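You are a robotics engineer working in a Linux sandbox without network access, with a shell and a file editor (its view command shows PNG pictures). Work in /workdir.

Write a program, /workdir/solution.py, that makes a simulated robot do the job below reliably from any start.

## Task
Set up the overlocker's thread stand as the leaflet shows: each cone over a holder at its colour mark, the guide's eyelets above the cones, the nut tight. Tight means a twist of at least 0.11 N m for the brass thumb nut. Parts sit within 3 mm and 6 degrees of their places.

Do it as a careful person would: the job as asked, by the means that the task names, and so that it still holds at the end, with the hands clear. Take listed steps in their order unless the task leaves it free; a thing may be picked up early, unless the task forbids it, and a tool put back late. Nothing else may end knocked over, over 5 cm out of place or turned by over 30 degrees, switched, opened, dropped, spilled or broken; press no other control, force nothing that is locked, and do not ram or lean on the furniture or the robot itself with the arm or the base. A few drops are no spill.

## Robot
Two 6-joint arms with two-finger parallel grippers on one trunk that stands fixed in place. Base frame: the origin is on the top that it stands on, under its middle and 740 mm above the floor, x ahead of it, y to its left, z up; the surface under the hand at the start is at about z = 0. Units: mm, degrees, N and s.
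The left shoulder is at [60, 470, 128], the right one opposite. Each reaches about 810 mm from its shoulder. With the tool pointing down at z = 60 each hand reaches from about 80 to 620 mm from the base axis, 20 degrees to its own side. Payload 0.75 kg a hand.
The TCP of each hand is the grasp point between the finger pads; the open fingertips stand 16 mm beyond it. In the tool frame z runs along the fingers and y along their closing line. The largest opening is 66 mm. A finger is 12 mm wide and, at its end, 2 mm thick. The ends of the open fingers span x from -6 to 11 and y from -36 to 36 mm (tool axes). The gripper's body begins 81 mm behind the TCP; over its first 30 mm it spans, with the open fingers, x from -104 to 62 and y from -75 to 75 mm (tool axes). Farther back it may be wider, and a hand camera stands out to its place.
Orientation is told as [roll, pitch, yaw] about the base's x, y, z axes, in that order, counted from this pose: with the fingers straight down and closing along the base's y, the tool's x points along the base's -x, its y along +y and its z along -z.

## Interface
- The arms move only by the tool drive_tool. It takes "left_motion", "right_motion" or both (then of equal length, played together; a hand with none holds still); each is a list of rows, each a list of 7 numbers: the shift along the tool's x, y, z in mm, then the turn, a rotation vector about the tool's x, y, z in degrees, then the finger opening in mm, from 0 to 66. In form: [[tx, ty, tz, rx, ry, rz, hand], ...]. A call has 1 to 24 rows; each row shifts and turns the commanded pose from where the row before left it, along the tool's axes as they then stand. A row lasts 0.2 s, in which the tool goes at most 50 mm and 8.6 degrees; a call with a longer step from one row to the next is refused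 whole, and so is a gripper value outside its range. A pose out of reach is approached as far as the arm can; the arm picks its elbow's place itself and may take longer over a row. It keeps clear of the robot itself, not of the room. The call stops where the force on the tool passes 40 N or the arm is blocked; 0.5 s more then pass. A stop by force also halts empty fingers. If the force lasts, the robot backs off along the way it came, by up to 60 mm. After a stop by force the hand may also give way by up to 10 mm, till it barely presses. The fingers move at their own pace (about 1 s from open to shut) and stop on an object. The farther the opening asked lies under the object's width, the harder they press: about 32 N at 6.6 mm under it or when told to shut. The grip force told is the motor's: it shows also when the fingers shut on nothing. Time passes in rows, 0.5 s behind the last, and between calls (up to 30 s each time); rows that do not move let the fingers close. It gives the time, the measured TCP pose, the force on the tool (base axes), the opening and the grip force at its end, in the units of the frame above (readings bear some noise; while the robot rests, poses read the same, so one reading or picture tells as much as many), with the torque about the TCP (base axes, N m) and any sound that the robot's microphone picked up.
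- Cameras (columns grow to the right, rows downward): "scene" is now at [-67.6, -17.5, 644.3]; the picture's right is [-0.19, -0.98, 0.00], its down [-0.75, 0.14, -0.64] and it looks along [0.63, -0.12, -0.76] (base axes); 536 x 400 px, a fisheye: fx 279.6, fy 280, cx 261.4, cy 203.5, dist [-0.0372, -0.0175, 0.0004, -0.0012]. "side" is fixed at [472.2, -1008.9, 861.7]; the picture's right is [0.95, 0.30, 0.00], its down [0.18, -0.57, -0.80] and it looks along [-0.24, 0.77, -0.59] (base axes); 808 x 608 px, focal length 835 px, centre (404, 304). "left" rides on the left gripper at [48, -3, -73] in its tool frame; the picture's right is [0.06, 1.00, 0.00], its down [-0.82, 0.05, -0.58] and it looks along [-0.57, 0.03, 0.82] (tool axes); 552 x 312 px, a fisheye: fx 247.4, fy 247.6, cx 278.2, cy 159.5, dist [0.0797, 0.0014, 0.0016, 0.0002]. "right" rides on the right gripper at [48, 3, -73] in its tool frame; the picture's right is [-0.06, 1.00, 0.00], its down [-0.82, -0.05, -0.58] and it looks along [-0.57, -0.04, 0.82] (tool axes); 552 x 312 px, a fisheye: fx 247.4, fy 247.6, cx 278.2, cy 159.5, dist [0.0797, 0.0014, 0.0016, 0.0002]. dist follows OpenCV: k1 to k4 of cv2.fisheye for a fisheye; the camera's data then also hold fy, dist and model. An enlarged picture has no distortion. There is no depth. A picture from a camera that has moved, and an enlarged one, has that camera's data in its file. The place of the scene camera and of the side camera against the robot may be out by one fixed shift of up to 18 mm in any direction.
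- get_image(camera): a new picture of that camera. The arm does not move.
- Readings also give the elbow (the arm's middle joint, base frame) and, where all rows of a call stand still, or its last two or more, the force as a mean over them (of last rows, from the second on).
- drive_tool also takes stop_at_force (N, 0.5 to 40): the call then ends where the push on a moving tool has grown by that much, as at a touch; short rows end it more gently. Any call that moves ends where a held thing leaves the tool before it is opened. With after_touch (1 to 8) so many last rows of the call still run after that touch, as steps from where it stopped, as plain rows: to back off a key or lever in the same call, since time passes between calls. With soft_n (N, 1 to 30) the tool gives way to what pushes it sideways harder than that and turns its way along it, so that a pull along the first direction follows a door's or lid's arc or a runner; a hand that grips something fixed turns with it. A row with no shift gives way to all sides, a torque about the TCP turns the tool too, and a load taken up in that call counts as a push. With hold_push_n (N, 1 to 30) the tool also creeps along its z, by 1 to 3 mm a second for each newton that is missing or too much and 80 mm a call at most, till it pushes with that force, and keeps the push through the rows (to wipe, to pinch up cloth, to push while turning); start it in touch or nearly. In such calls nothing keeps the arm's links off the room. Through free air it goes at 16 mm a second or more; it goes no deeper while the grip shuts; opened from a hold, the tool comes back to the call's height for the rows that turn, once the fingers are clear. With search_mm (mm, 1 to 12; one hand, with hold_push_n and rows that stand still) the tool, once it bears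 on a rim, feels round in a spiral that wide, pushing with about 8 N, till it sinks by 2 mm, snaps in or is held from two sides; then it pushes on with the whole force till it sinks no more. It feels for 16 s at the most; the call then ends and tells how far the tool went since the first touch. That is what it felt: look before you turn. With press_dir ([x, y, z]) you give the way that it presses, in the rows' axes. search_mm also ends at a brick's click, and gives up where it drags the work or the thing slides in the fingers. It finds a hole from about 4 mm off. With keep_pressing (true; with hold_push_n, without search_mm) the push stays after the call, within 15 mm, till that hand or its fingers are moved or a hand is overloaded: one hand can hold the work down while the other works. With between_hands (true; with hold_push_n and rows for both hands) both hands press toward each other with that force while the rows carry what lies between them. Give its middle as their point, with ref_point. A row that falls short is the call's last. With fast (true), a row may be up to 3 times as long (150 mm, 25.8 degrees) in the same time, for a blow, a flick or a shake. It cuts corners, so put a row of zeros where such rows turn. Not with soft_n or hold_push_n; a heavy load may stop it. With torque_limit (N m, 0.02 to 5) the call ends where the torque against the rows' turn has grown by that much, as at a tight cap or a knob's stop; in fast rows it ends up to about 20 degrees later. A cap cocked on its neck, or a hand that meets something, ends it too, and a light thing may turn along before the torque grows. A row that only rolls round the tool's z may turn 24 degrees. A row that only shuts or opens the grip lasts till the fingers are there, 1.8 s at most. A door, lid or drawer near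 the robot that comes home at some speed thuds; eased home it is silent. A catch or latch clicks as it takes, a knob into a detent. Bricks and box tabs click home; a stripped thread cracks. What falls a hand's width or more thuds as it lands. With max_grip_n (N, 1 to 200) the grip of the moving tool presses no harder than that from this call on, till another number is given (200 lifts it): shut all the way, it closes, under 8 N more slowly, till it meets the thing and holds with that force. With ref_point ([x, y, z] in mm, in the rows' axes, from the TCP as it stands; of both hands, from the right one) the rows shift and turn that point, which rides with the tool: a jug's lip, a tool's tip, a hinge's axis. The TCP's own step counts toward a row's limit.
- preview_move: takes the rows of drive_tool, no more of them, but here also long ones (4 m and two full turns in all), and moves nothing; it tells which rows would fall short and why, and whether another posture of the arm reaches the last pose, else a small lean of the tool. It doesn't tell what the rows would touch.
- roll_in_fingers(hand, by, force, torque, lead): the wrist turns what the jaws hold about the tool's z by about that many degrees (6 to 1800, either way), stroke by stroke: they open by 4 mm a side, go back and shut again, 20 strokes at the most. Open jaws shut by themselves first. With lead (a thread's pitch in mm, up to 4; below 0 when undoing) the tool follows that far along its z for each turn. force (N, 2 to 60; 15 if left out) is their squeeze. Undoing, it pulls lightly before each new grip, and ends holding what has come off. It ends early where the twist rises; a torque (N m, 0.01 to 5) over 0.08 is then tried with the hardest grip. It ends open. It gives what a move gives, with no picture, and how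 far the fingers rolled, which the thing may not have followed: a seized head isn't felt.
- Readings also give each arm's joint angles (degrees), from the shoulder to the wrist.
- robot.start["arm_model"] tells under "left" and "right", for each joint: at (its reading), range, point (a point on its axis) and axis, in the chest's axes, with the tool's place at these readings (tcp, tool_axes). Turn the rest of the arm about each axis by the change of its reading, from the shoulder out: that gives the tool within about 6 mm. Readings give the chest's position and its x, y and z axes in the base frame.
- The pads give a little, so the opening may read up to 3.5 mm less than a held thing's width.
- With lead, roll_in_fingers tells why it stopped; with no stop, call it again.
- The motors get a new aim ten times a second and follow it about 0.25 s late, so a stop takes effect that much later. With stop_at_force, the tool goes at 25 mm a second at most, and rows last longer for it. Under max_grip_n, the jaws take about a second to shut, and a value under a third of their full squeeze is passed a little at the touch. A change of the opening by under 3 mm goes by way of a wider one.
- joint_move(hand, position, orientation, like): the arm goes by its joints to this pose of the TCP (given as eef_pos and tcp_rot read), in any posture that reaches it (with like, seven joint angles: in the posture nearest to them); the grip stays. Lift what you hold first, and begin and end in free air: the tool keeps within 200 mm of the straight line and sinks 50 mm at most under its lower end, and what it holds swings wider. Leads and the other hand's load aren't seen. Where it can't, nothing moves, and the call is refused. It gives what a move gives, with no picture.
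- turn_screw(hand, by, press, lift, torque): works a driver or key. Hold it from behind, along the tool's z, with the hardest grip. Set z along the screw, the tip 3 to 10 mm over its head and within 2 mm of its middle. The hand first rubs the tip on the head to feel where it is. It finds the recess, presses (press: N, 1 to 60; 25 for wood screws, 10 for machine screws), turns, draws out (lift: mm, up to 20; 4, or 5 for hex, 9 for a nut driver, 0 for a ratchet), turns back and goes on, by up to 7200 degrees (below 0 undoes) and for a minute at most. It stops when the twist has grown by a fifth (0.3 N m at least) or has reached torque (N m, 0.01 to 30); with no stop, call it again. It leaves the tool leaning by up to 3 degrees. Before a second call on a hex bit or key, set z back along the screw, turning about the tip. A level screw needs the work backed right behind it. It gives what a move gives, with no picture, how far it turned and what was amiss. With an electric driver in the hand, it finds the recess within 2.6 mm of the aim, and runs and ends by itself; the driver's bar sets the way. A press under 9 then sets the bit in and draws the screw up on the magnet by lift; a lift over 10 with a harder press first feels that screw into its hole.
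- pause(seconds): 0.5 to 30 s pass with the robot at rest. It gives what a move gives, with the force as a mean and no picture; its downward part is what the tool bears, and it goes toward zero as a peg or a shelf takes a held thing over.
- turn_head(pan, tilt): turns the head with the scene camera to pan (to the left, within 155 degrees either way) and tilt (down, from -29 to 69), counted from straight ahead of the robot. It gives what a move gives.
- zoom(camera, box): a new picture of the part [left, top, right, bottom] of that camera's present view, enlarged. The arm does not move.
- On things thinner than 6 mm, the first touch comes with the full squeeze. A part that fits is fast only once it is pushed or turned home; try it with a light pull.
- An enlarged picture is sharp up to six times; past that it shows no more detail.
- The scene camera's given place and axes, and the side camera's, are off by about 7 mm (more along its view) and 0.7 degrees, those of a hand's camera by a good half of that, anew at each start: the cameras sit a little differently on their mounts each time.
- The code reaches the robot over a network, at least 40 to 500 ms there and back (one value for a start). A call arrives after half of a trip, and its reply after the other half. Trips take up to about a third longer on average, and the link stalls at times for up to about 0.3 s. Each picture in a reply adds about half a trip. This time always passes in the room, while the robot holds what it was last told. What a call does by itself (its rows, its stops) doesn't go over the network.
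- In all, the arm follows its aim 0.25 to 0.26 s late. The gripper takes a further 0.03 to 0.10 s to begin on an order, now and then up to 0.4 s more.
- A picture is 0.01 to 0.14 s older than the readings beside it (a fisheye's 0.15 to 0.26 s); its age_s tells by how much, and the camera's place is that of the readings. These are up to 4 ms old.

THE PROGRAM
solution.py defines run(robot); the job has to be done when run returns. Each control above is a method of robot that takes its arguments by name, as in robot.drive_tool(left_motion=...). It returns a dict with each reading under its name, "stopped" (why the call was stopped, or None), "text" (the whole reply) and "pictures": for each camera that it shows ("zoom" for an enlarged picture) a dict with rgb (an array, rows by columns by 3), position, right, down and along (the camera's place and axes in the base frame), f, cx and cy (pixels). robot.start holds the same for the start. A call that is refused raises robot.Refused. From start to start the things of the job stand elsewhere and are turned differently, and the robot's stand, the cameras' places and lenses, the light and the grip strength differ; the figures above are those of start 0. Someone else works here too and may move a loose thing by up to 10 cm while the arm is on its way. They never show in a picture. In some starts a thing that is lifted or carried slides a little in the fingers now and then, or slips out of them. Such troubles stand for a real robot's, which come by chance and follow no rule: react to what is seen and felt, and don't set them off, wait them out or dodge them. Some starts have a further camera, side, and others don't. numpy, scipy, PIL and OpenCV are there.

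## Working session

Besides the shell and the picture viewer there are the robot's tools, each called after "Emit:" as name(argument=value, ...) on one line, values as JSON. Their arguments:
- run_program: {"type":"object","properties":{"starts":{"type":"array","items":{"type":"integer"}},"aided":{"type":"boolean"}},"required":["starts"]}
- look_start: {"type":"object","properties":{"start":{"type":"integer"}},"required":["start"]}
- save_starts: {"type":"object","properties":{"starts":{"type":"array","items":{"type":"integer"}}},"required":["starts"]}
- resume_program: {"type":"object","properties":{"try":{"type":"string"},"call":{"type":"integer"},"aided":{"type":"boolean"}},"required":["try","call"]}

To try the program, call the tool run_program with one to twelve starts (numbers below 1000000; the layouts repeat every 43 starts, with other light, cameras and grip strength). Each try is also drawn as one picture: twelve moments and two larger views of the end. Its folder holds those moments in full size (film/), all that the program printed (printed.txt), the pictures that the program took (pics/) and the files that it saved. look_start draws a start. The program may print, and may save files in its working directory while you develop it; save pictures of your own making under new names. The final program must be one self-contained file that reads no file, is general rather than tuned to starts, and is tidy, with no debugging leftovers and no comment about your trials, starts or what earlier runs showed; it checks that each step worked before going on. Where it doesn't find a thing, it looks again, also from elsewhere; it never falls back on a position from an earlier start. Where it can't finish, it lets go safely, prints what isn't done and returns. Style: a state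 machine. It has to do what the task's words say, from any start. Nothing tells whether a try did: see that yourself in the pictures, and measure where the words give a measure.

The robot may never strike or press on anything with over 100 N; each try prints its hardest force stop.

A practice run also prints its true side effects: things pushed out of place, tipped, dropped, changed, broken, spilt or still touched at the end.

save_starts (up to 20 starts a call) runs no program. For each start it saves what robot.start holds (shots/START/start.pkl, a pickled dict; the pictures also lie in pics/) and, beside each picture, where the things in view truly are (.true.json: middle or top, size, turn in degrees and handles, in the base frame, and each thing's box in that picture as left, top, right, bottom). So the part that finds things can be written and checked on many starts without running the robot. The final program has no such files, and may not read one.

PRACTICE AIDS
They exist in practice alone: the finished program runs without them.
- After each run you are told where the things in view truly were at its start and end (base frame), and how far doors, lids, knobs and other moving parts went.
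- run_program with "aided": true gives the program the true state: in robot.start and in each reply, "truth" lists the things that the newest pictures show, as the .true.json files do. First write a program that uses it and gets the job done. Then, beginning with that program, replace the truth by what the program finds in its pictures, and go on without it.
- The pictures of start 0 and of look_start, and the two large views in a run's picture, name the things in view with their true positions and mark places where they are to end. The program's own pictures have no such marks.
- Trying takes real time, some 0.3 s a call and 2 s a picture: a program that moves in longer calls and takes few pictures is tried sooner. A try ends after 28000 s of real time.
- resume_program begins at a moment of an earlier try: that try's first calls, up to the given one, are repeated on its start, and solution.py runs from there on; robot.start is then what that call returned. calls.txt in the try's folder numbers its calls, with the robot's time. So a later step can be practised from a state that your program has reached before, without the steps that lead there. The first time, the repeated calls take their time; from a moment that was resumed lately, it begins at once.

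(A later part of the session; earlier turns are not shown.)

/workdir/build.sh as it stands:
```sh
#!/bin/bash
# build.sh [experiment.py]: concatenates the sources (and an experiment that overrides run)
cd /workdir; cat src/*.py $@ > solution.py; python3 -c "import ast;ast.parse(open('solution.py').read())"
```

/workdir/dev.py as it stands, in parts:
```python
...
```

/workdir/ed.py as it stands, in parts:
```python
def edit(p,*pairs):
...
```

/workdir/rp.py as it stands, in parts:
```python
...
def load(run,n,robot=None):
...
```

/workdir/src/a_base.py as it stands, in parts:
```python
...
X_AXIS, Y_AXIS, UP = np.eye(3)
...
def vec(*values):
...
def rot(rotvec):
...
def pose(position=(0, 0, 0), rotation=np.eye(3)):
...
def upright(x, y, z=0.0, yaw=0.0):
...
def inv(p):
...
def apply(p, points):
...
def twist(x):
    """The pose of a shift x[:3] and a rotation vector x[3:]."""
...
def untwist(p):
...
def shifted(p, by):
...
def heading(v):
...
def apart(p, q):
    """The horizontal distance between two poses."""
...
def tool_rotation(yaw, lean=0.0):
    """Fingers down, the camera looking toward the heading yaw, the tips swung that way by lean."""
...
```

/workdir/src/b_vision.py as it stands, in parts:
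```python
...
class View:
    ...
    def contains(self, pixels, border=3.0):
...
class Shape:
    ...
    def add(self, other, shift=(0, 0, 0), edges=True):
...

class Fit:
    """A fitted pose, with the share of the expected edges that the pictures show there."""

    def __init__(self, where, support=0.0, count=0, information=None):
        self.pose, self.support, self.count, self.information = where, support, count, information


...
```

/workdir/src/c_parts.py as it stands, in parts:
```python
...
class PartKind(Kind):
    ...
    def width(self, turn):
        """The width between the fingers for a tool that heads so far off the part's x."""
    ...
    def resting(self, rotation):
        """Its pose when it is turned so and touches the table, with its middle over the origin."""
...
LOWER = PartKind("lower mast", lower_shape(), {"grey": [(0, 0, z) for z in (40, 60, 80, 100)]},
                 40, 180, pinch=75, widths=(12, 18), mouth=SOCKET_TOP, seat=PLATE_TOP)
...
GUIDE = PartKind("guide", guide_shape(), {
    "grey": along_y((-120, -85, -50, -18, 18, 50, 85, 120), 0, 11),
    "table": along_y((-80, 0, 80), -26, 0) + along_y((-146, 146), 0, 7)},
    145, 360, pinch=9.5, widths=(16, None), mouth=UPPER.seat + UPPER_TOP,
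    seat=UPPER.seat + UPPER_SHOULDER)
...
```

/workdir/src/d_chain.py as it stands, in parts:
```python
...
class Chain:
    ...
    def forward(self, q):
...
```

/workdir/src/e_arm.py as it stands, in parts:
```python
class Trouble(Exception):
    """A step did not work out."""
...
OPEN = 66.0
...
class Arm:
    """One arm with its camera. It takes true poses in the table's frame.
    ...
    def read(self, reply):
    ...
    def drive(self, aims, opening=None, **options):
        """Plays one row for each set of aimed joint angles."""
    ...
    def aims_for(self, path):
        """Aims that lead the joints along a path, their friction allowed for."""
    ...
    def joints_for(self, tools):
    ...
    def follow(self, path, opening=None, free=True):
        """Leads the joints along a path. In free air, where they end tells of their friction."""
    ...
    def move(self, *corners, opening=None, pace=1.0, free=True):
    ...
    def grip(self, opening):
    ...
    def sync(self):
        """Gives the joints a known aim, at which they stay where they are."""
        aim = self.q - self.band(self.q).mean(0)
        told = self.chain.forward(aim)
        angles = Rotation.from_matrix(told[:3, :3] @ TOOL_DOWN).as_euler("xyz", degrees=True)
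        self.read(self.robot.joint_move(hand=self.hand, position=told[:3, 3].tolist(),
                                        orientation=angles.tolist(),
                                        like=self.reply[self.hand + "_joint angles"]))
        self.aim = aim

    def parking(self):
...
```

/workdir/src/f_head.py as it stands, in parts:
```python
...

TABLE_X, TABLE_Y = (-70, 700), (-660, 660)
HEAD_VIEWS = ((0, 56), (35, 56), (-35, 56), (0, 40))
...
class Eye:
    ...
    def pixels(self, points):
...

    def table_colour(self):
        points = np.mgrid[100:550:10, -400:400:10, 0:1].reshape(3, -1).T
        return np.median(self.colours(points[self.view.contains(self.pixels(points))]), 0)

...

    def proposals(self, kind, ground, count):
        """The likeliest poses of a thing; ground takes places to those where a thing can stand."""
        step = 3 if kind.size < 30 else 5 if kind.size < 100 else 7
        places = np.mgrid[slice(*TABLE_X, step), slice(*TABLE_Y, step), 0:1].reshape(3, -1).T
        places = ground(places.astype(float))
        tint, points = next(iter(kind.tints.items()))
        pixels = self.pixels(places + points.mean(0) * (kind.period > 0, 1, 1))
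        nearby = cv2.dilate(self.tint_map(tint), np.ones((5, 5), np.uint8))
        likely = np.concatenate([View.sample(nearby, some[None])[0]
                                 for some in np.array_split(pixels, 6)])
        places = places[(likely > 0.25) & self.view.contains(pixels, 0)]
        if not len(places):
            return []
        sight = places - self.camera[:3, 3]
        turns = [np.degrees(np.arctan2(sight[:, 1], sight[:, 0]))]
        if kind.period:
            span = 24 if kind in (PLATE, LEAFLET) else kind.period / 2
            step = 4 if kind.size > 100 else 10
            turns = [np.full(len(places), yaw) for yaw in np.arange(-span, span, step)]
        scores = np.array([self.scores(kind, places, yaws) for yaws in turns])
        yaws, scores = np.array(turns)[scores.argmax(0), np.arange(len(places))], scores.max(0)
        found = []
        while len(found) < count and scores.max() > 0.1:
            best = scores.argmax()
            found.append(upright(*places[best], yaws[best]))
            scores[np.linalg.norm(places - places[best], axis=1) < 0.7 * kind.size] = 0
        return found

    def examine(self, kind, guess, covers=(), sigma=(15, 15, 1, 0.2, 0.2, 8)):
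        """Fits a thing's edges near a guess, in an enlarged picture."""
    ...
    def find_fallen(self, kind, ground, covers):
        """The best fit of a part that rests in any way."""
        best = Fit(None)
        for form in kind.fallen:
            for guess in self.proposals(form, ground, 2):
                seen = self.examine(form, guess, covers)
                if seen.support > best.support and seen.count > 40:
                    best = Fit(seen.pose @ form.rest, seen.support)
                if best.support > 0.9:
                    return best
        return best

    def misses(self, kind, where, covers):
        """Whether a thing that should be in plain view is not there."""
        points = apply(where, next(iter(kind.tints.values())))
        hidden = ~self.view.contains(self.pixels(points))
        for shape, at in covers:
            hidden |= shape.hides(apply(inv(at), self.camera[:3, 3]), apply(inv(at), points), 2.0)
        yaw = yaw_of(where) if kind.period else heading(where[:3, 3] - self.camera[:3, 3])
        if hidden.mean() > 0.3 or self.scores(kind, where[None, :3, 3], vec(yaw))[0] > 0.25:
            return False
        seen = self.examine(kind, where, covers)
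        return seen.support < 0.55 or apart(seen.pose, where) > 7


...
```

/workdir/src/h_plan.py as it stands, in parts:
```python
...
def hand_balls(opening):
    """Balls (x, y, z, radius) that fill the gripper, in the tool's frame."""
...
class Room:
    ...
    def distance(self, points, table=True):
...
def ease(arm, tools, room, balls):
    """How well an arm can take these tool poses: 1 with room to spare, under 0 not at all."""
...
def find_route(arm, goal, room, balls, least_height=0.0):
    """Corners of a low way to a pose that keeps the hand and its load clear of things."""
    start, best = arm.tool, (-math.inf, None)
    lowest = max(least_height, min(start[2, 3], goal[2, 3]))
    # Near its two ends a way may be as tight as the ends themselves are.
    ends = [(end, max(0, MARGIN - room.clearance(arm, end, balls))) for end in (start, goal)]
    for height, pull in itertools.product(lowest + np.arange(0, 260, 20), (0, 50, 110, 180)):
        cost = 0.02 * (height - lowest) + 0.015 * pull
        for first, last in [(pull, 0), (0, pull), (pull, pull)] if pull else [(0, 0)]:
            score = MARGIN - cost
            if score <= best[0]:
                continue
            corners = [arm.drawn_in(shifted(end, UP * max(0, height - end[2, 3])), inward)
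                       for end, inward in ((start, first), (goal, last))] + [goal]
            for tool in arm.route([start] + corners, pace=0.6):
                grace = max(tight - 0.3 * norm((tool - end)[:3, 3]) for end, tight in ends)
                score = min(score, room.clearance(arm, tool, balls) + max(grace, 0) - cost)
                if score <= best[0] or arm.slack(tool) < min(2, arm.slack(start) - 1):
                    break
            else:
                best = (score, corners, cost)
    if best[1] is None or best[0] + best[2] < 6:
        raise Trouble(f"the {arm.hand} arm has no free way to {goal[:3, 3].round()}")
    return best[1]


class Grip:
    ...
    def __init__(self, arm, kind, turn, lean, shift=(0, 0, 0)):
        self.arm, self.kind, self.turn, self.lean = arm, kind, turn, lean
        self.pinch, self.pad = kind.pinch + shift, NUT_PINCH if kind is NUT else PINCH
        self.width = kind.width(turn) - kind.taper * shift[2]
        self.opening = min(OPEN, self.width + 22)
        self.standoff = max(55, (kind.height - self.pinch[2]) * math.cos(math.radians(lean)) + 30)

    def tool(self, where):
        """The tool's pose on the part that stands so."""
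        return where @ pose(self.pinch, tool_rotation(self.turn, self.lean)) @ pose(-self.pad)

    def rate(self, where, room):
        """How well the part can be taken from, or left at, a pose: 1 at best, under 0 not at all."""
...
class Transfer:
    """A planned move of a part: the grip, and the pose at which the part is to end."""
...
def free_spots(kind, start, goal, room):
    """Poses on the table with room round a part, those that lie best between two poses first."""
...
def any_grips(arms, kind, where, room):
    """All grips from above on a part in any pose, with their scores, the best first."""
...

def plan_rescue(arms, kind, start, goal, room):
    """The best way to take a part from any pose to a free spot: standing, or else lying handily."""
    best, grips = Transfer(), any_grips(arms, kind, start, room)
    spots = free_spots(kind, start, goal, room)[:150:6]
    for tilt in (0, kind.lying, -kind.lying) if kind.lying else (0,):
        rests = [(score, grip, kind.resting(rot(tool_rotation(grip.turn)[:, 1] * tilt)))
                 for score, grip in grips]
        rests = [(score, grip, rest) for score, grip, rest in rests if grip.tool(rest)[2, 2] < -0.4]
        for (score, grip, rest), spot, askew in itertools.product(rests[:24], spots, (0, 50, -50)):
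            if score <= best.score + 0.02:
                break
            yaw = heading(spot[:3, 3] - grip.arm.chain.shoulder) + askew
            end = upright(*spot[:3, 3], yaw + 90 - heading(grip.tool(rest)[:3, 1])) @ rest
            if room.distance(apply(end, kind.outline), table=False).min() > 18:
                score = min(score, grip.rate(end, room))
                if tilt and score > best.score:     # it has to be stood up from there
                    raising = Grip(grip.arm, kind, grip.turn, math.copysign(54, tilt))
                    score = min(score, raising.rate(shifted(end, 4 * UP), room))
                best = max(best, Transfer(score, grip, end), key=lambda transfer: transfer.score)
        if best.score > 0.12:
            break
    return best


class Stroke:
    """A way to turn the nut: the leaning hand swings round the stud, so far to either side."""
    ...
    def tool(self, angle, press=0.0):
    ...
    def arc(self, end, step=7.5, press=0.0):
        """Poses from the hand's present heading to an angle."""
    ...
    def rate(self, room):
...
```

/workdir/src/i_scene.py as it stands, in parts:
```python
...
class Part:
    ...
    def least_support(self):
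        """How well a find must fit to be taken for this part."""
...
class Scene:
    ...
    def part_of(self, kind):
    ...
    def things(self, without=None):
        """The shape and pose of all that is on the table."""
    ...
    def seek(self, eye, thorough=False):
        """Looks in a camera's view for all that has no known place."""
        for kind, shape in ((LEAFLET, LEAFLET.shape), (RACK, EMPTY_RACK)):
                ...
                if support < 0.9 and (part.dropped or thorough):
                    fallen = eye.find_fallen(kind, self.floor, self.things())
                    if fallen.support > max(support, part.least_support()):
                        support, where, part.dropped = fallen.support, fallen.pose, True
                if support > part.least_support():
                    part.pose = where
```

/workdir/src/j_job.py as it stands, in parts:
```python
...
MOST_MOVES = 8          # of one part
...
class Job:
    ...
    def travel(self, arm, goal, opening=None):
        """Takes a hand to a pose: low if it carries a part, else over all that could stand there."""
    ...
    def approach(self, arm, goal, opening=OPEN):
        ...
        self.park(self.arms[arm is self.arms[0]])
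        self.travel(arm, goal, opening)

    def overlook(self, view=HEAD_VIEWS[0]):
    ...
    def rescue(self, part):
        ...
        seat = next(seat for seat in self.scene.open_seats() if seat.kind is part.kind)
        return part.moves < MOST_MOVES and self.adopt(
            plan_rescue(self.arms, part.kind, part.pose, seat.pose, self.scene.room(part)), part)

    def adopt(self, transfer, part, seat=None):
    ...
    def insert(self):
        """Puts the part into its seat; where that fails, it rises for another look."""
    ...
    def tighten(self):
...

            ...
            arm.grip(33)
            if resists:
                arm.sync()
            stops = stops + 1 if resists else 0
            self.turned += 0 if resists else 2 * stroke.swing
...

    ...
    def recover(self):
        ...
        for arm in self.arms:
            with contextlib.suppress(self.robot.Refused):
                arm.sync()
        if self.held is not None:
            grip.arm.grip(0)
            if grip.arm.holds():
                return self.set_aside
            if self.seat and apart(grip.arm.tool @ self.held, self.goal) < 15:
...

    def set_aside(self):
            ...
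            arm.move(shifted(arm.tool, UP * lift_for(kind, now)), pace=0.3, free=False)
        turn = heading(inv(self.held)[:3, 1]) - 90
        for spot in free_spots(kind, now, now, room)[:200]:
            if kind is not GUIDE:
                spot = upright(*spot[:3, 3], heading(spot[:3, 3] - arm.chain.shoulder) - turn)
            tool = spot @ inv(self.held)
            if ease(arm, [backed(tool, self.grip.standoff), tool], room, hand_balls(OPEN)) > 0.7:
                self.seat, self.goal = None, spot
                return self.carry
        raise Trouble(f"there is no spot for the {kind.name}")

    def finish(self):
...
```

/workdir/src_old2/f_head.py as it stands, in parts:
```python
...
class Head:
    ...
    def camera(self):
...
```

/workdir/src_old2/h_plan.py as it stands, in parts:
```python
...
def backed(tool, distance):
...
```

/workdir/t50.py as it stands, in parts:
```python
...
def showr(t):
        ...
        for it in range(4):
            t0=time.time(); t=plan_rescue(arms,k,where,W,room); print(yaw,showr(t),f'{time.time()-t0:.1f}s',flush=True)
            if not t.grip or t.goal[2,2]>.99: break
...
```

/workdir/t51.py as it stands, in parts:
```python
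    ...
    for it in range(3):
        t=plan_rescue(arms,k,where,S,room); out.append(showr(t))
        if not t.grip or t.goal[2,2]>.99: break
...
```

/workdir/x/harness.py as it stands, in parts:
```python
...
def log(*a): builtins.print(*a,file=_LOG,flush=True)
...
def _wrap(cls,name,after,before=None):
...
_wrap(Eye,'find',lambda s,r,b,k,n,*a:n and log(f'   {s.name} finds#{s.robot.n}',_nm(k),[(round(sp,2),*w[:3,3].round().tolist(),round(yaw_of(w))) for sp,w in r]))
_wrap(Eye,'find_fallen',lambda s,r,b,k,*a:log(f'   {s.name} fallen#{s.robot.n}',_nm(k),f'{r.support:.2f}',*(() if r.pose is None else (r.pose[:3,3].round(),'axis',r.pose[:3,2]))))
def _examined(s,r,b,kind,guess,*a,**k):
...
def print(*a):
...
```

```bash
cd /workdir && sed -n '/^#641 t1104 r1283 tighten/,$p' runs/031_start20/log.txt | cut -c1-170; sed -n '745,756p' runs/031_start20/calls.txt; ls runs/031_start20/ | head -20
```

```text
#641 t1104 r1283 tighten
   move#642 r 3 [300. -48. 262.] err [ 0.7 -0.1  1.6] slack 46 g 65.9
   find#644 matenut 0.98 n175 [-0.23  0.81 -0.13 -0.21 -0.39 -0.18]
   move#645 r 1 [303. -42. 212.] err [-0.6 -0.4 -0.1] slack 69 g 37.8
   wind#648 False [1.  0.  1.4] 22.0
   wind#652 False [ 0.8 -0.7  1.9] 22.0
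   wind#656 False [-0.6  0.2  1. ] 22.0
   wind#660 False [-0.4  0.2  1.9] 22.0
   wind#664 False [-1.3  0.2  2. ] 22.0
   wind#668 False [-1.4  0.9  1.5] 22.0
   wind#672 False [-2.6  1.5  1.5] 22.0
   wind#676 False [-3.2  1.7  2.1] 22.0
   wind#680 False [-3.1  1.8  2.2] 22.0
   wind#684 False [-3.4  2.2  2.8] 22.0
   wind#688 False [-3.3  2.5  2.4] 22.0
   wind#692 False [-4.   2.9  1.9] 22.0
   wind#696 False [-3.6  2.5  1.8] 22.0
   wind#700 False [-3.7  3.7  2.1] 22.0
   wind#704 False [-4.5  3.1  2.9] 22.0
   wind#708 False [-6.   3.9  3.8] 22.0
   move#711 r 1 [302. -42. 236.] err [0.1 0.5 2.9] slack 57 g 33.1
   move#712 r 1 [300. -46. 268.] err [0.1 0.  2.5] slack 43 g 65.9
#712 t1311 r1593 straighten
   move#713 r 3 [ 305. -117.  251.] err [-0.4  1.1  2.4] slack 74 g 65.9
   stand True [0.02 0.35 0.12 0.01 0.01 0.03]
   move#716 r 1 [ 305. -117.  196.] err [0.4 0.6 4.9] slack 104 g 65.9
   move#721 r 1 [ 303. -115.  220.] err [-0.5 -0.1  1.6] slack 93 g 31.4
   move#722 r 1 [ 302. -115.  257.] err [-1.3  0.1  1.1] slack 72 g 65.9
   find#724 sGUIDE 0.83 n469 [ 1.02  0.94  0.57 -0.   -0.11 -0.66]
#724 t1330 r1618 choose
#724 t1330 r1618 tighten
   move#725 r 3 [300. -48. 262.] err [-5.2  4.6  2. ] slack 45 g 65.9
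   find#727 matenut 0.88 n200 [ 0.72  0.26  1.7  -0.34 -0.32 -0.81]
   move#728 r 1 [303. -42. 212.] err [ 0.5  1.5 -0.3] slack 67 g 38.0
   wind#731 False [-4.2  2.5  2.2] 22.0
   wind#735 False [-3.5  2.2  2.4] 22.0
   wind#739 False [-3.2  3.1  2.3] 22.0
   wind#743 False [-2.9  3.   2.4] 22.0
   !! 747 drive_tool stopped in row 4 (right hand): the torque grew by the amount asked; the commanded pose is now the measured one []
   wind#747 True [-2.7  2.3  3.1] 22.0
PRINT tighten: the fingers miss the nut
#751 t1398 r1722 recover
   move#756 r 1 [314. -52. 230.] err [ 3.4 -3.6 -2.6] slack 50 g 16.0
   move#757 r 1 [320. -59. 257.] err [ 3.8 -3.6 -2.1] slack 37 g 65.7
#757 t1406 r1733 survey
   move#758 r 3 [ 295. -520.  250.] err [-3.7 -1.4 -3.1] slack 209 g 65.7
#760 t1413 r1740 take_stock
#760 t1413 r1740 choose
#760 t1413 r1740 straighten
   move#761 r 3 [ 305. -117.  251.] err [-0.2 -2.3 -2.3] slack 75 g 65.7
   stand True [-0.69  0.83 -1.28  0.03 -0.03  0.02]
   move#764 r 1 [ 305. -117.  196.] err [ 0.6 -1.4 -2.2] slack 107 g 65.7
   move#769 r 1 [ 306. -119.  212.] err [-1.2 -1.3 -1.8] slack 99 g 31.2
   move#770 r 1 [ 305. -120.  245.] err [-0.6 -1.2 -1.3] slack 79 g 65.9
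   find#772 sGUIDE 0.87 n489 [ 0.97 -0.53  0.43 -0.06 -0.21 -0.38]
#772 t1434 r1764 choose
#772 t1434 r1764 tighten
   move#773 r 3 [300. -48. 262.] err [ 1.7 -0.1 -0.9] slack 46 g 65.9
   find#775 matenut 0.93 n170 [ 1.14 -0.31 -0.5   0.21  0.01 -0.3 ]
   move#776 r 1 [303. -42. 212.] err [-0.4 -0.5 -1.4] slack 69 g 38.0
   !! 779 drive_tool stopped in row 6 (right hand): the torque grew by the amount asked; the commanded pose is now the measured one []
   wind#779 True [-0.8 -0.8 -0.1] 21.9
   !! 784 drive_tool stopped in row 4 (right hand): the torque grew by the amount asked; the commanded pose is now the measured one []
   wind#784 True [ 0.2 -1.4  0.9] 22.6
   move#788 r 1 [303. -45. 231.] err [-0.4  0.3 -0.7] slack 60 g 32.7
   move#789 r 1 [300. -48. 260.] err [-0.4  0.1 -0.5] slack 47 g 65.7
#789 t1465 r1798 straighten
   move#790 r 3 [ 305. -117.  251.] err [ 0.8 -0.8 -0.4] slack 74 g 65.7
   stand True [-1.04 -0.12  0.2  -0.04 -0.03 -0.06]
   move#793 r 1 [ 305. -117.  196.] err [ 0.2 -0.5  1.2] slack 106 g 65.7
   move#798 r 1 [ 305. -117.  216.] err [-0.2 -0.  -1. ] slack 96 g 31.2
   move#799 r 1 [ 305. -117.  250.] err [-0.4 -0.8 -0.6] slack 78 g 65.9
   find#801 sGUIDE 0.87 n484 [ 1.08  0.19  0.76  0.01 -0.27 -0.86]
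#801 t1485 r1821 check_nut
   find#803 sNUT 0.78 n130 [-0.04 -0.09 -0.69  0.02  0.05 -0.  ]
#803 t1487 r1824 choose
#803 t1487 r1824 finish
   move#804 r 3 [ 295. -520.  250.] err [-0.9  0.   0.7] slack 207 g 65.9
#804 t1491 r1828 report
PRINT The thread stand is set up.
PRINT end t1491 calls 804 seated 12 troubles {'carry': 3, 'check': 1, 'tighten': 1}
745 1388.9 s drive_tool
746 1390.0 s drive_tool
747 1392.4 s drive_tool
748 1393.5 s drive_tool
749 1394.5 s joint_move
750 1396.3 s drive_tool
751 1397.6 s drive_tool
752 1398.7 s joint_move
753 1399.7 s joint_move
754 1400.9 s drive_tool
755 1402.5 s drive_tool
756 1404.5 s drive_tool
calls.txt
ck
film
film.png
log.txt
pics
printed.txt
solution.py
views.pkl
```

```bash
cd /workdir && for r in 025_start0 025_start2 025_start3 030_start13 030_start16 030_start28; do echo $r; grep "wind#" runs/$r/log.txt | awk 'NR%3==1' | sed 's/ *wind#[0-9]* //' | tr '\n' ';'; echo; done; cat > /tmp/q.py <<'EOF'
import sys; sys.path.insert(0,'/workdir')
from rp import *
for n in (641,712,724,751,772,789):
    j,s=load('031_start20',n); print(n,s,j.grip.lean if j.grip else None,getattr(j.grip,'swing',0)); print(j.arms[1].learnt_lag, j.arms[1].q-j.arms[1].aim, j.arms[1].q)
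EOF
python3 /tmp/q.py
```

```text
025_start0
False [0.3 0.  1.8] 22.8;False [ 0.2 -0.6  1.9] 22.4;False [ 0.2 -0.1  1.4] 22.0;False [-0.5 -1.   1.6] 22.6;False [-1.2 -0.7  2.5] 22.8;False [-1.6 -1.8  2.5] 22.4;False [-1.1 -1.   2.4] 22.0;
025_start2
False [-0.7 -0.3  0.8] 22.9;False [ 0.3 -0.9  1.7] 22.3;False [ 1.  -0.7  1. ] 22.0;False [ 1.  -1.   1.5] 22.3;False [ 0.6 -1.1  1.2] 22.6;False [ 1.5 -1.6  1.3] 22.6;False [ 0.7 -0.8  0.7] 22.0;
025_start3
False [0.2 0.7 0.2] 22.0;False [0.5 0.3 1.3] 22.2;False [0.4 0.3 1.6] 22.8;False [-0.8  0.5  1.6] 22.5;False [0.2 0.4 1.5] 22.0;False [-0.9  0.8  1.7] 22.0;False [1.5 1.  2.2] 22.0;
030_start13
False [ 0.1 -0.6 -0.3] 22.6;False [ 0.2 -1.   3.2] 21.8;False [ 0.6 -0.1  0.7] 22.1;False [ 0.6 -1.1  1.3] 22.5;False [ 1.3  0.2 -0.4] 22.8;False [ 0.5 -0.2  2.3] 22.2;False [-0.  -0.9  2.2] 22.0;
030_start16
False [-0.2  0.7  1.5] 22.9;False [1.3 1.1 0.7] 22.3;False [0.8 1.2 1.7] 22.0;False [1.2 1.  0.9] 22.0;False [2.7 2.  1.2] 22.0;False [2.6 2.3 1.3] 22.0;False [ 1.2  1.6 -0.2] 22.0;True [0.6 1.6 1.1] 22.0;
030_start28
False [-0.4 -0.2  0.9] 22.8;False [-0.6 -0.7  1.8] 22.1;False [-0.9 -0.9  2.4] 22.1;False [-0.5 -0.2  1.9] 22.1;False [-0.1 -0.3  1.6] 22.1;False [-0.2 -0.2  1.2] 22.1;False [0.6 0.5 1.2] 22.1;True [-8.6 -0.5  2.7] 21.9;
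641 tighten None 0
[[-0.02  0.01 -0.07  0.21  0.01 -0.18]
 [-0.16  0.37  0.26 -0.02 -0.13 -0.33]] [-0.01  1.62 -0.48 -0.02 -0.03 -0.13] [-14.8  -22.83 107.78   0.31  94.7   -1.32]
712 straighten 8 56
[[-0.04  0.58 -0.64  0.32  0.47 -0.13]
 [ 0.75  0.44 -0.98  0.09  0.39  0.66]] [ 0.92  0.53 -0.1   0.18  0.19  0.68] [59.82 20.29 54.37  0.61 96.28  0.63]
724 tighten None 0
[[-0.04  0.5  -0.99  0.32  0.45 -0.13]
 [ 0.79  0.39 -0.95  0.11  0.59  0.83]] [ 0.92  0.45 -0.07  0.11  0.23  0.95] [ 55.17  12.81  67.52   0.38  99.12 -34.42]
751 recover 8 56
[[ 0.2   0.42 -1.09  0.11  0.4   0.11]
 [ 0.63  0.39 -0.96  0.1   0.6   0.84]] [ 0.16  0.59  0.34 -0.2   0.17  0.32] [ 55.97  22.84  61.67   7.13  91.29 -58.66]
772 tighten None 0
[[ 0.08  0.21 -0.61  0.1   0.17  0.06]
 [ 0.25  0.23 -0.39  0.01  0.43  0.6 ]] [ 0.    0.23  0.67 -0.15 -0.    0.13] [ 54.41  12.61  70.45   0.21  97.51 -35.41]
789 straighten 8 56
[[ 0.03  0.24 -0.29  0.02  0.16 -0.08]
 [ 0.09  0.2  -0.23 -0.01  0.08  0.22]] [-0.01  0.31  0.79 -0.12 -0.08  0.08] [59.73 20.3  56.49  0.22 95.45  0.6 ]
```

```bash
cd /workdir && cat > x/drift.py <<'EOF'


def run(robot):
    arm=Arm(robot,'right'); arm.sync(); arm.move(arm.parking(),opening=OPEN)
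    left=Arm(robot,'left'); left.sync(); left.move(left.parking())
    st=Stroke(arm,8,56,vec(303,-42,230))
    arm.move(shifted(st.tool(0),60*UP)); arm.move(st.tool(0))
    for mode in ('plain','torque','grip'):
        arm.sync(); out=[]
        for i in range(6):
            arm.follow(arm.joints_for(st.arc(56)),free=False)
            if mode=='grip': arm.grip(0)
            aims=arm.aims_for(arm.joints_for(st.arc(-56,7.5,press=1.5)))
            try: arm.drive(aims+aims[-1:],**({'torque_limit':1.0} if mode=='torque' else {}))
            except Stopped as e: print(e)
            if mode=='grip': arm.grip(33)
            out.append((arm.q-arm.aim).round(2).tolist())
        print(mode,*out,sep='\n')
    print(arm.reply['text'])
EOF
./build.sh x/drift.py
```

```text
(no output)
```

Emit:
run_program(starts=[20])

```text
start 20: the program ran to its end; ended at 182 s after 57 calls; force stops 0; side effects: none; picture: runs/032_start20/film.png
truly, at the start (base frame, mm): white cone holder middle [124.0, 235.0, 20.0], turned -12.0 degrees; white cone holder middle [131.0, 310.0, 20.0], turned -2.0 degrees; white cone holder middle [290.0, 305.0, 20.0], turned 105.0 degrees; white cone holder middle [214.0, 291.0, 20.0], turned -71.0 degrees; yellow thread cone middle [371.0, -356.0, 55.0], turned -77.0 degrees; teal thread cone middle [30.0, -130.0, 55.0], turned -73.0 degrees; black thread cone middle [60.0, -251.0, 55.0], turned -107.0 degrees; red thread cone middle [239.0, -281.0, 55.0], turned 24.0 degrees; silver lower mast middle [390.0, 285.0, 59.0], turned -90.0 degrees; black upper mast middle [390.0, 215.0, 53.0], turned -90.0 degrees; grey thread guide middle [392.0, -94.0, 7.0], turned -92.0 degrees; brass thumb nut middle [383.0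, 84.0, 6.0], turned 74.0 degrees; leaflet middle [586.0, 11.0, 133.0], turned -97.0 degrees
truly, at the end (base frame, mm): white cone holder middle [124.0, 235.0, 20.0], turned -12.0 degrees; white cone holder middle [131.0, 310.0, 20.0], turned -2.0 degrees; white cone holder middle [290.0, 305.0, 20.0], turned 105.0 degrees; white cone holder middle [214.0, 291.0, 20.0], turned -71.0 degrees; yellow thread cone middle [371.0, -356.0, 55.0], turned -77.0 degrees; teal thread cone middle [30.0, -130.0, 55.0], turned -73.0 degrees; black thread cone middle [60.0, -251.0, 55.0], turned -107.0 degrees; red thread cone middle [239.0, -281.0, 55.0], turned 24.0 degrees; silver lower mast middle [390.0, 285.0, 59.0], turned -90.0 degrees; black upper mast middle [390.0, 215.0, 53.0], turned -90.0 degrees; grey thread guide middle [392.0, -94.0, 7.0], turned -92.0 degrees; brass thumb nut middle [383.0, 84.0, 6.0], turned 74.0 degrees; leaflet middle [586.0, 11.0, 133.0], turned -97.0 degrees
plain
[-0.14, 0.35, 0.71, 0.02, -0.18, 0.0]
[-0.11, 1.0, -0.55, 0.09, 0.68, -0.23]
[-0.16, 0.64, 0.08, 0.22, 0.04, -0.13]
[-0.13, 0.99, -0.58, 0.1, 0.32, -0.55]
[-0.06, 1.47, -1.34, -0.06, 0.84, -0.05]
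[-0.09, 1.52, -1.62, 0.04, 1.1, -0.28]
torque
[-0.09, 0.14, 1.04, 0.02, -0.48, -0.33]
[-0.14, 0.62, 0.17, 0.2, 0.01, -0.5]
[-0.14, 0.95, -0.52, 0.13, 0.45, -0.46]
[-0.11, 1.06, -0.58, 0.04, 0.36, -0.43]
[0.01, 1.57, -1.58, 0.04, 1.01, -0.17]
[-0.13, 1.68, -1.98, 0.1, 1.2, -0.34]
grip
[-0.01, 0.12, 1.06, -0.08, -0.51, -0.16]
[-0.05, 0.83, -0.16, 0.07, 0.31, -0.34]
[-0.1, 0.87, -0.36, 0.13, 0.19, -0.11]
[-0.05, 1.19, -0.89, -0.03, 0.45, -0.01]
[-0.07, 1.23, -1.01, -0.02, 0.51, -0.23]
[-0.08, 1.95, -2.36, 0.05, 1.57, -0.12]
time: 182.2
left_eef_pos: [292.9, 519.5, 252.5]
left_tcp_rot: [-0.2, -0.7, 11.9]
left_ft_force: [-0.4, 0.6, -0.3]
left_mean force: [0.23, 0.12, 0.16]
left_torque: [0.04, 0.03, 0.01]
left_opening: 65.9
left_finger_force: 0.1
left_joint angles: [-12.2, -23.2, 0.0, 108.4, 0.2, 94.1, -0.3]
left_elbow: [-2.1, 457.0, 427.0]
right_eef_pos: [304.9, -37.6, 240.9]
right_tcp_rot: [-0.1, -8.0, 4.3]
right_ft_force: [2.0, 2.7, 3.8]
right_mean force: [1.62, 3.59, 2.58]
right_torque: [-0.13, 0.14, -0.04]
right_opening: 33.1
right_finger_force: 0.0
right_joint angles: [63.2, 27.4, 0.0, 48.7, -6.9, 99.8, 57.5]
right_elbow: [146.0, -299.1, 366.9]
right joints allow a turn about the tool's z of: [110.0, -230.0]
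chest position: [0.0, -0.0, 127.9]
chest axes: [[1.0, 0.0, 0.0], [0.0, 1.0, 0.0], [0.0, 0.0, 1.0]]
head pan, tilt: [-12.1, 66.4]
```

```bash
cd /workdir && cat > x/drift.py <<'EOF'


def run(robot):
    np.set_printoptions(precision=2,suppress=True,linewidth=190)
    arm=Arm(robot,'right'); arm.sync(); arm.move(arm.parking(),opening=OPEN)
    home=pose((300,-200,250),tool_rotation(40))
    def test(name,calls):
        arm.sync(); arm.move(home); arm.sync(); t=arm.chain.forward(arm.aim); b=arm.tool
        for rows in calls:
            arm.read(robot.drive_tool(right_motion=[[*map(float,r),66.0] for r in rows]))
            for r in rows: t=t@twist(np.array(r,float))
        arm.read(robot.pause(seconds=1))
        print(name,'moved',untwist(inv(b)@arm.tool),'miss',untwist(inv(t)@arm.tool))
    test('0.04mm',[[[.04,.09,.14,0,0,0]]*24]*12)
    test('0.4mm',[[[.4,-.26,0,0,0,0]]*24]*4)
    test('0.04deg',[[[0,0,0,.02,.04,.14]]*24]*8)
    f=vec(0,0,0,0,0,7); test('roll',[[f]*8,[-f]*8]*8)
    f=vec(0,0,0,1,0,7); test('tilted roll',[[f]*8,[-f]*8]*8)
    f=vec(0,.4,0,1,0,7); g=untwist(inv(twist(f))); test('screw',[[f]*8,[g]*8]*8)
    f=vec(0,5,0,1,0,7); g=untwist(inv(twist(f))); test('wide screw',[[f]*8,[g]*8]*8)
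EOF
./build.sh x/drift.py
```

```text
(no output)
```

Emit:
run_program(starts=[20])

```text
start 20: the program ran to its end; ended at 331 s after 118 calls; force stops 0; side effects: none; picture: runs/033_start20/film.png
truly, at the start (base frame, mm): white cone holder middle [124.0, 235.0, 20.0], turned -12.0 degrees; white cone holder middle [131.0, 310.0, 20.0], turned -2.0 degrees; white cone holder middle [290.0, 305.0, 20.0], turned 105.0 degrees; white cone holder middle [214.0, 291.0, 20.0], turned -71.0 degrees; yellow thread cone middle [371.0, -356.0, 55.0], turned -77.0 degrees; teal thread cone middle [30.0, -130.0, 55.0], turned -73.0 degrees; black thread cone middle [60.0, -251.0, 55.0], turned -107.0 degrees; red thread cone middle [239.0, -281.0, 55.0], turned 24.0 degrees; silver lower mast middle [390.0, 285.0, 59.0], turned -90.0 degrees; black upper mast middle [390.0, 215.0, 53.0], turned -90.0 degrees; grey thread guide middle [392.0, -94.0, 7.0], turned -92.0 degrees; brass thumb nut middle [383.0, 84.0, 6.0], turned 74.0 degrees; leaflet middle [586.0, 11.0, 133.0], turned -97.0 degrees
truly, at the end (base frame, mm): white cone holder middle [124.0, 235.0, 20.0], turned -12.0 degrees; white cone holder middle [131.0, 310.0, 20.0], turned -2.0 degrees; white cone holder middle [290.0, 305.0, 20.0], turned 105.0 degrees; white cone holder middle [214.0, 291.0, 20.0], turned -71.0 degrees; yellow thread cone middle [371.0, -356.0, 55.0], turned -77.0 degrees; teal thread cone middle [30.0, -130.0, 55.0], turned -73.0 degrees; black thread cone middle [60.0, -251.0, 55.0], turned -107.0 degrees; red thread cone middle [239.0, -281.0, 55.0], turned 24.0 degrees; silver lower mast middle [390.0, 285.0, 59.0], turned -90.0 degrees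; black upper mast middle [390.0, 215.0, 53.0], turned -90.0 degrees; grey thread guide middle [392.0, -94.0, 7.0], turned -92.0 degrees; brass thumb nut middle [383.0, 84.0, 6.0], turned 74.0 degrees; leaflet middle [586.0, 11.0, 133.0], turned -97.0 degrees
0.04mm moved [-0.58 27.71 22.35 -0.1  -0.8   0.  ] miss [-11.35   2.07 -10.43   0.1    0.56  -0.03]
0.4mm moved [ 35.28 -28.5    3.38   0.     0.6    0.  ] miss [-3.12 -3.13  9.32  0.12  1.82 -0.03]
0.04deg moved [ 1.59  0.14 -3.59  3.52  7.25 26.66] miss [ 0.78  0.22  4.08  0.4   0.68 -0.25]
roll moved [-0.61 -0.51 -1.3  -0.2  -0.3   0.2 ] miss [-0.9  -0.36  6.46  0.02  1.02  0.27]
tilted roll moved [-2.63  0.79  3.9   0.2   0.5   0.1 ] miss [-2.7   0.8  11.74  0.4   1.84  0.1 ]
screw moved [-0.14  1.86  3.2   0.4   0.5   0.2 ] miss [-0.11  2.57 11.1   0.52  1.96  0.07]
wide screw moved [-0.63 -0.66  4.8   0.3   0.6  -0.2 ] miss [-1.01 -0.54 12.32  0.52  1.9  -0.15]
```

```bash
cd /workdir && python3 - <<'EOF'
from ed import edit
edit('src/b_vision.py',('''class Fit:
''','''class Silhouette(Shape):
    """A shape that hides all that is in line with it, even what lies before it."""

    def hides(self, eye, points, margin):
        return super().hides(eye, eye + 4 * (points - eye), margin + 1.5)


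class Fit:
'''))
edit('src/e_arm.py',('''        self.read(self.robot.joint_move(hand=self.hand, position=told[:3, 3].tolist(),
                                        orientation=angles.tolist(),
                                        like=self.reply[self.hand + "_joint angles"]))
        self.aim = aim
''','''        with contextlib.suppress(self.robot.Refused):
            self.read(self.robot.joint_move(hand=self.hand, position=told[:3, 3].tolist(),
                                            orientation=angles.tolist(),
                                            like=self.reply[self.hand + "_joint angles"]))
            self.aim = aim
'''),
('''        """Gives the joints a known aim, at which they stay where they are."""''',
'''        """Gives the joints a known aim, at which they stay where they are. Rows let the aim drift."""'''))
edit('src/f_head.py',
("TABLE_X, TABLE_Y = (-70, 700), (-660, 660)","TABLE_X, TABLE_Y = (-100, 700), (-600, 600)"),
('''    def table_colour(self):''','''    def hidden(self, points, covers):
        """The share of some points that the camera does not see."""
        hidden = ~self.view.contains(self.pixels(points))
        for shape, at in covers:
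            hidden |= shape.hides(apply(inv(at), self.camera[:3, 3]), apply(inv(at), points), 2.0)
        return hidden.mean()

    def table_colour(self):'''),
("    def proposals(self, kind, ground, count):","    def proposals(self, kind, ground, count, covers=()):"),
('''            found.append(upright(*places[best], yaws[best]))
''','''            guess = upright(*places[best], yaws[best])
            found += [guess] * int(self.hidden(apply(guess, points), covers) < 0.75)
'''),
('''        """The best fit of a part that rests in any way."""
        best = Fit(None)
        for form in kind.fallen:
            for guess in self.proposals(form, ground, 2):
                seen = self.examine(form, guess, covers)
                if seen.support > best.support and seen.count > 40:
                    best = Fit(seen.pose @ form.rest, seen.support)
                if best.support > 0.9:
                    return best
        return best
''','''        """One fit after another of a part that rests in any way."""
        for form in kind.fallen:
            for guess in self.proposals(form, ground, 2, covers):
                seen = self.examine(form, guess, covers)
                if seen.count > 0.15 * len(kind.points):
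                    yield Fit(seen.pose @ form.rest, seen.support)
'''),
('''        points = apply(where, next(iter(kind.tints.values())))
        hidden = ~self.view.contains(self.pixels(points))
        for shape, at in covers:
            hidden |= shape.hides(apply(inv(at), self.camera[:3, 3]), apply(inv(at), points), 2.0)
''','''        hidden = self.hidden(apply(where, next(iter(kind.tints.values()))), covers)
'''),
("hidden.mean() > 0.3 or","hidden > 0.3 or"))
edit('src/i_scene.py',
('''                    fallen = eye.find_fallen(kind, self.floor, self.things())
''','''                    fallen = self.seek_fallen(eye, kind)
'''),
('''                if support > part.least_support():
                    part.pose = where
''','''                if support > part.least_support():
                    part.pose = where

    def seek_fallen(self, eye, kind):
        """The best fit of a part that rests on something and owes no edges to the known parts."""
        known = [self.robot_body] + self.things()[len(self.fixtures):]
        masks = [(Silhouette().add(shape, edges=False), at) for shape, at in known]
        best, room = Fit(None), self.room()
        for seen in eye.find_fallen(kind, self.floor, masks + [*self.fixtures.values()]):
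            if abs(room.distance(apply(seen.pose, kind.outline)).min()) < 12:
                best = max(best, seen, key=lambda f: f.support)
            if best.support > 0.9:
                break
        return best
'''))
edit('src/h_plan.py',
("(0, 50, 110, 180)):","(0, 50, 110, 180, 400)):"),
('''        self.width = kind.width(turn) - kind.taper * shift[2]
''','''        self.held = pose(self.pad) @ inv(pose(self.pinch, tool_rotation(turn, lean)))
        self.width = kind.width(turn) - kind.taper * shift[2]
'''),
("        return where @ pose(self.pinch, tool_rotation(self.turn, self.lean)) @ pose(-self.pad)","        return where @ inv(self.held)"),
('''def plan_rescue(arms, kind, start, goal, room):
    """The best way to take a part from any pose to a free spot: standing, or else lying handily."""
    best, grips = Transfer(), any_grips(arms, kind, start, room)
    spots = free_spots(kind, start, goal, room)[:150:6]
''','''def plan_rescue(kind, grips, start, goal, room):
    """The best way, with one of some scored grips, to a free spot: standing, or else lying handily."""
    best, spots = Transfer(), free_spots(kind, goal, start, room)[:150:6]
'''),
("                score = min(score, grip.rate(end, room))\n","                score = min(score, grip.rate(end, room) * (1 - apart(end, start) / 1500))\n"))
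edit('src/j_job.py',
('''        self.travel(arm, goal, opening)
''','''        arm.sync()
        self.travel(arm, goal, opening)
'''),
('''        return part.moves < MOST_MOVES and self.adopt(
            plan_rescue(self.arms, part.kind, part.pose, seat.pose, self.scene.room(part)), part)
''','''        room = self.scene.room(part)
        grips = any_grips(self.arms, part.kind, part.pose, room) if part.moves < MOST_MOVES else []
        return self.adopt(plan_rescue(part.kind, grips, part.pose, seat.pose, room), part)
'''),
('''            if resists:
                arm.sync()
''','''            arm.sync()
'''),
('''            with contextlib.suppress(self.robot.Refused):
                arm.sync()
''','''            arm.sync()
'''),
('''        turn = heading(inv(self.held)[:3, 1]) - 90
        for spot in free_spots(kind, now, now, room)[:200]:
            if kind is not GUIDE:
                spot = upright(*spot[:3, 3], heading(spot[:3, 3] - arm.chain.shoulder) - turn)
            tool = spot @ inv(self.held)
            if ease(arm, [backed(tool, self.grip.standoff), tool], room, hand_balls(OPEN)) > 0.7:
                self.seat, self.goal = None, spot
                return self.carry
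        raise Trouble(f"there is no spot for the {kind.name}")
''','''        self.grip.held = self.held
        transfer = plan_rescue(kind, [(1.0, self.grip)], now, now, room)
        if transfer.score <= 0:
            raise Trouble(f"there is no spot for the {kind.name}")
        self.adopt(transfer, self.part)
        return self.carry
'''))
edit('x/harness.py',("""_wrap(Eye,'find_fallen',lambda s,r,b,k,*a:log(f'   {s.name} fallen#{s.robot.n}'""","""_wrap(Scene,'seek_fallen',lambda s,r,b,e,k:log(f'   {e.name} fallen#{e.robot.n}'"""))
edit('t50.py',("plan_rescue(arms,k,where,W,room)","plan_rescue(k,any_grips(arms,k,where,room),where,W,room)"))
edit('t51.py',("plan_rescue(arms,k,where,S,room)","plan_rescue(k,any_grips(arms,k,where,room),where,S,room)"))
EOF
./build.sh && python3 lint.py; awk 'length>105' src/*.py; python3 t50.py
cat > /tmp/q.py <<'EOF'
import sys,time; sys.path.insert(0,'/workdir')
from rp import *
from t50 import showr
j,s=load('031_start3',342); arm=j.grip.arm; k=j.part.kind; room=j.scene.room(j.part)
load_=apply(j.held,k.outline); balls=np.r_[hand_balls(45),np.c_[load_,np.ones(len(load_))]]
j.grip.held=j.held; now=arm.tool@j.held
for goal in (j.goal,plan_rescue(k,[(1,j.grip)],now,now,room).goal):
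    t0=time.time()
    try: print(goal[:3,3],[c[:3,3].round() for c in find_route(arm,shifted(goal,14*UP)@inv(j.held),room,balls)],time.time()-t0)
    except Trouble as e: print(e)
j,s=load('031_start19',666); k=LOWER; p=j.scene.part_of(k); room=j.scene.room(p)
for yaw in (-108,72,-18,162):
  for roll in (0,90):
    where=upright(357,119,16,yaw)@k.resting(rot(Y_AXIS*90)@rot(UP*roll))
    print(yaw,roll,room.distance(apply(where,k.points)).min(),showr(plan_rescue(k,any_grips(j.arms,k,where,room),where,j.scene.stand,room)))
EOF
python3 /tmp/q.py
```

```text
unknown attrs set()
[ 202. -297.    0.] [255. -50.   0.]
-89 r lean126 turn345 pin[ 0.  0. 30.] sc0.67 goal[ 116. -285.   30.] up-0.09 0.5s
-89 r lean-63 turn165 pin[ 0.  0. 84.] sc0.65 goal[ 170. -325.    0.] up1.00 3.2s
0 r lean54 turn0 pin[ 0.  0. 84.] sc0.62 goal[ 220. -300.    0.] up1.00 3.1s
89 r lean-63 turn195 pin[ 0.  0. 84.] sc0.64 goal[ 170. -325.    0.] up1.00 0.8s
180 r lean126 turn15 pin[ 0.  0. 30.] sc0.66 goal[ 165. -297.   30.] up-0.09 0.4s
180 r lean54 turn15 pin[ 0.  0. 84.] sc0.65 goal[ 195. -275.    0.] up1.00 4.5s
[370. 175.   0.] [array([-101., -224.,  235.]), array([ 194., -192.,  235.]), array([367., 169., 106.])] 9.564478158950806
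[ 320. -325.    0.] [array([-101., -224.,  215.]), array([ 319., -332.,  215.]), array([ 319., -332.,  106.])] 6.492417097091675
-108 0 -3.6291504 l lean135 turn0 pin[-3.  0. 25.] sc0.46 goal[196. 249.   6.] up0.00
-108 90 -1.1336594 l lean126 turn270 pin[-0.  0. 25.] sc0.57 goal[196. 249.   9.] up0.00
72 0 -5.875641 l lean-45 turn180 pin[-3.  0. 75.] sc0.33 goal[170.  75.   0.] up1.00
72 90 -3.6291504 l lean-45 turn90 pin[-0.  0. 75.] sc0.51 goal[170.  75.   0.] up1.00
-18 0 0.0 l lean63 turn0 pin[-3.  0. 50.] sc0.30 goal[170. 125.   0.] up1.00
-18 90 0.0 l lean63 turn270 pin[-0.  0. 50.] sc0.30 goal[170. 125.   0.] up1.00
162 0 0.0 l lean108 turn0 pin[-3.  0. 25.] sc0.50 goal[133. 154.   6.] up0.00
162 90 0.0 l lean108 turn270 pin[-0.  0. 50.] sc0.60 goal[194. 275.   9.] up0.00
```

```bash
cd /workdir && df -h . | tail -1; du -sh runs; cp -r src src_old4; ./build.sh x/harness.py
```

```text
/dev/vda        252G  6.5G   75G   8% /
5.0G	runs
```

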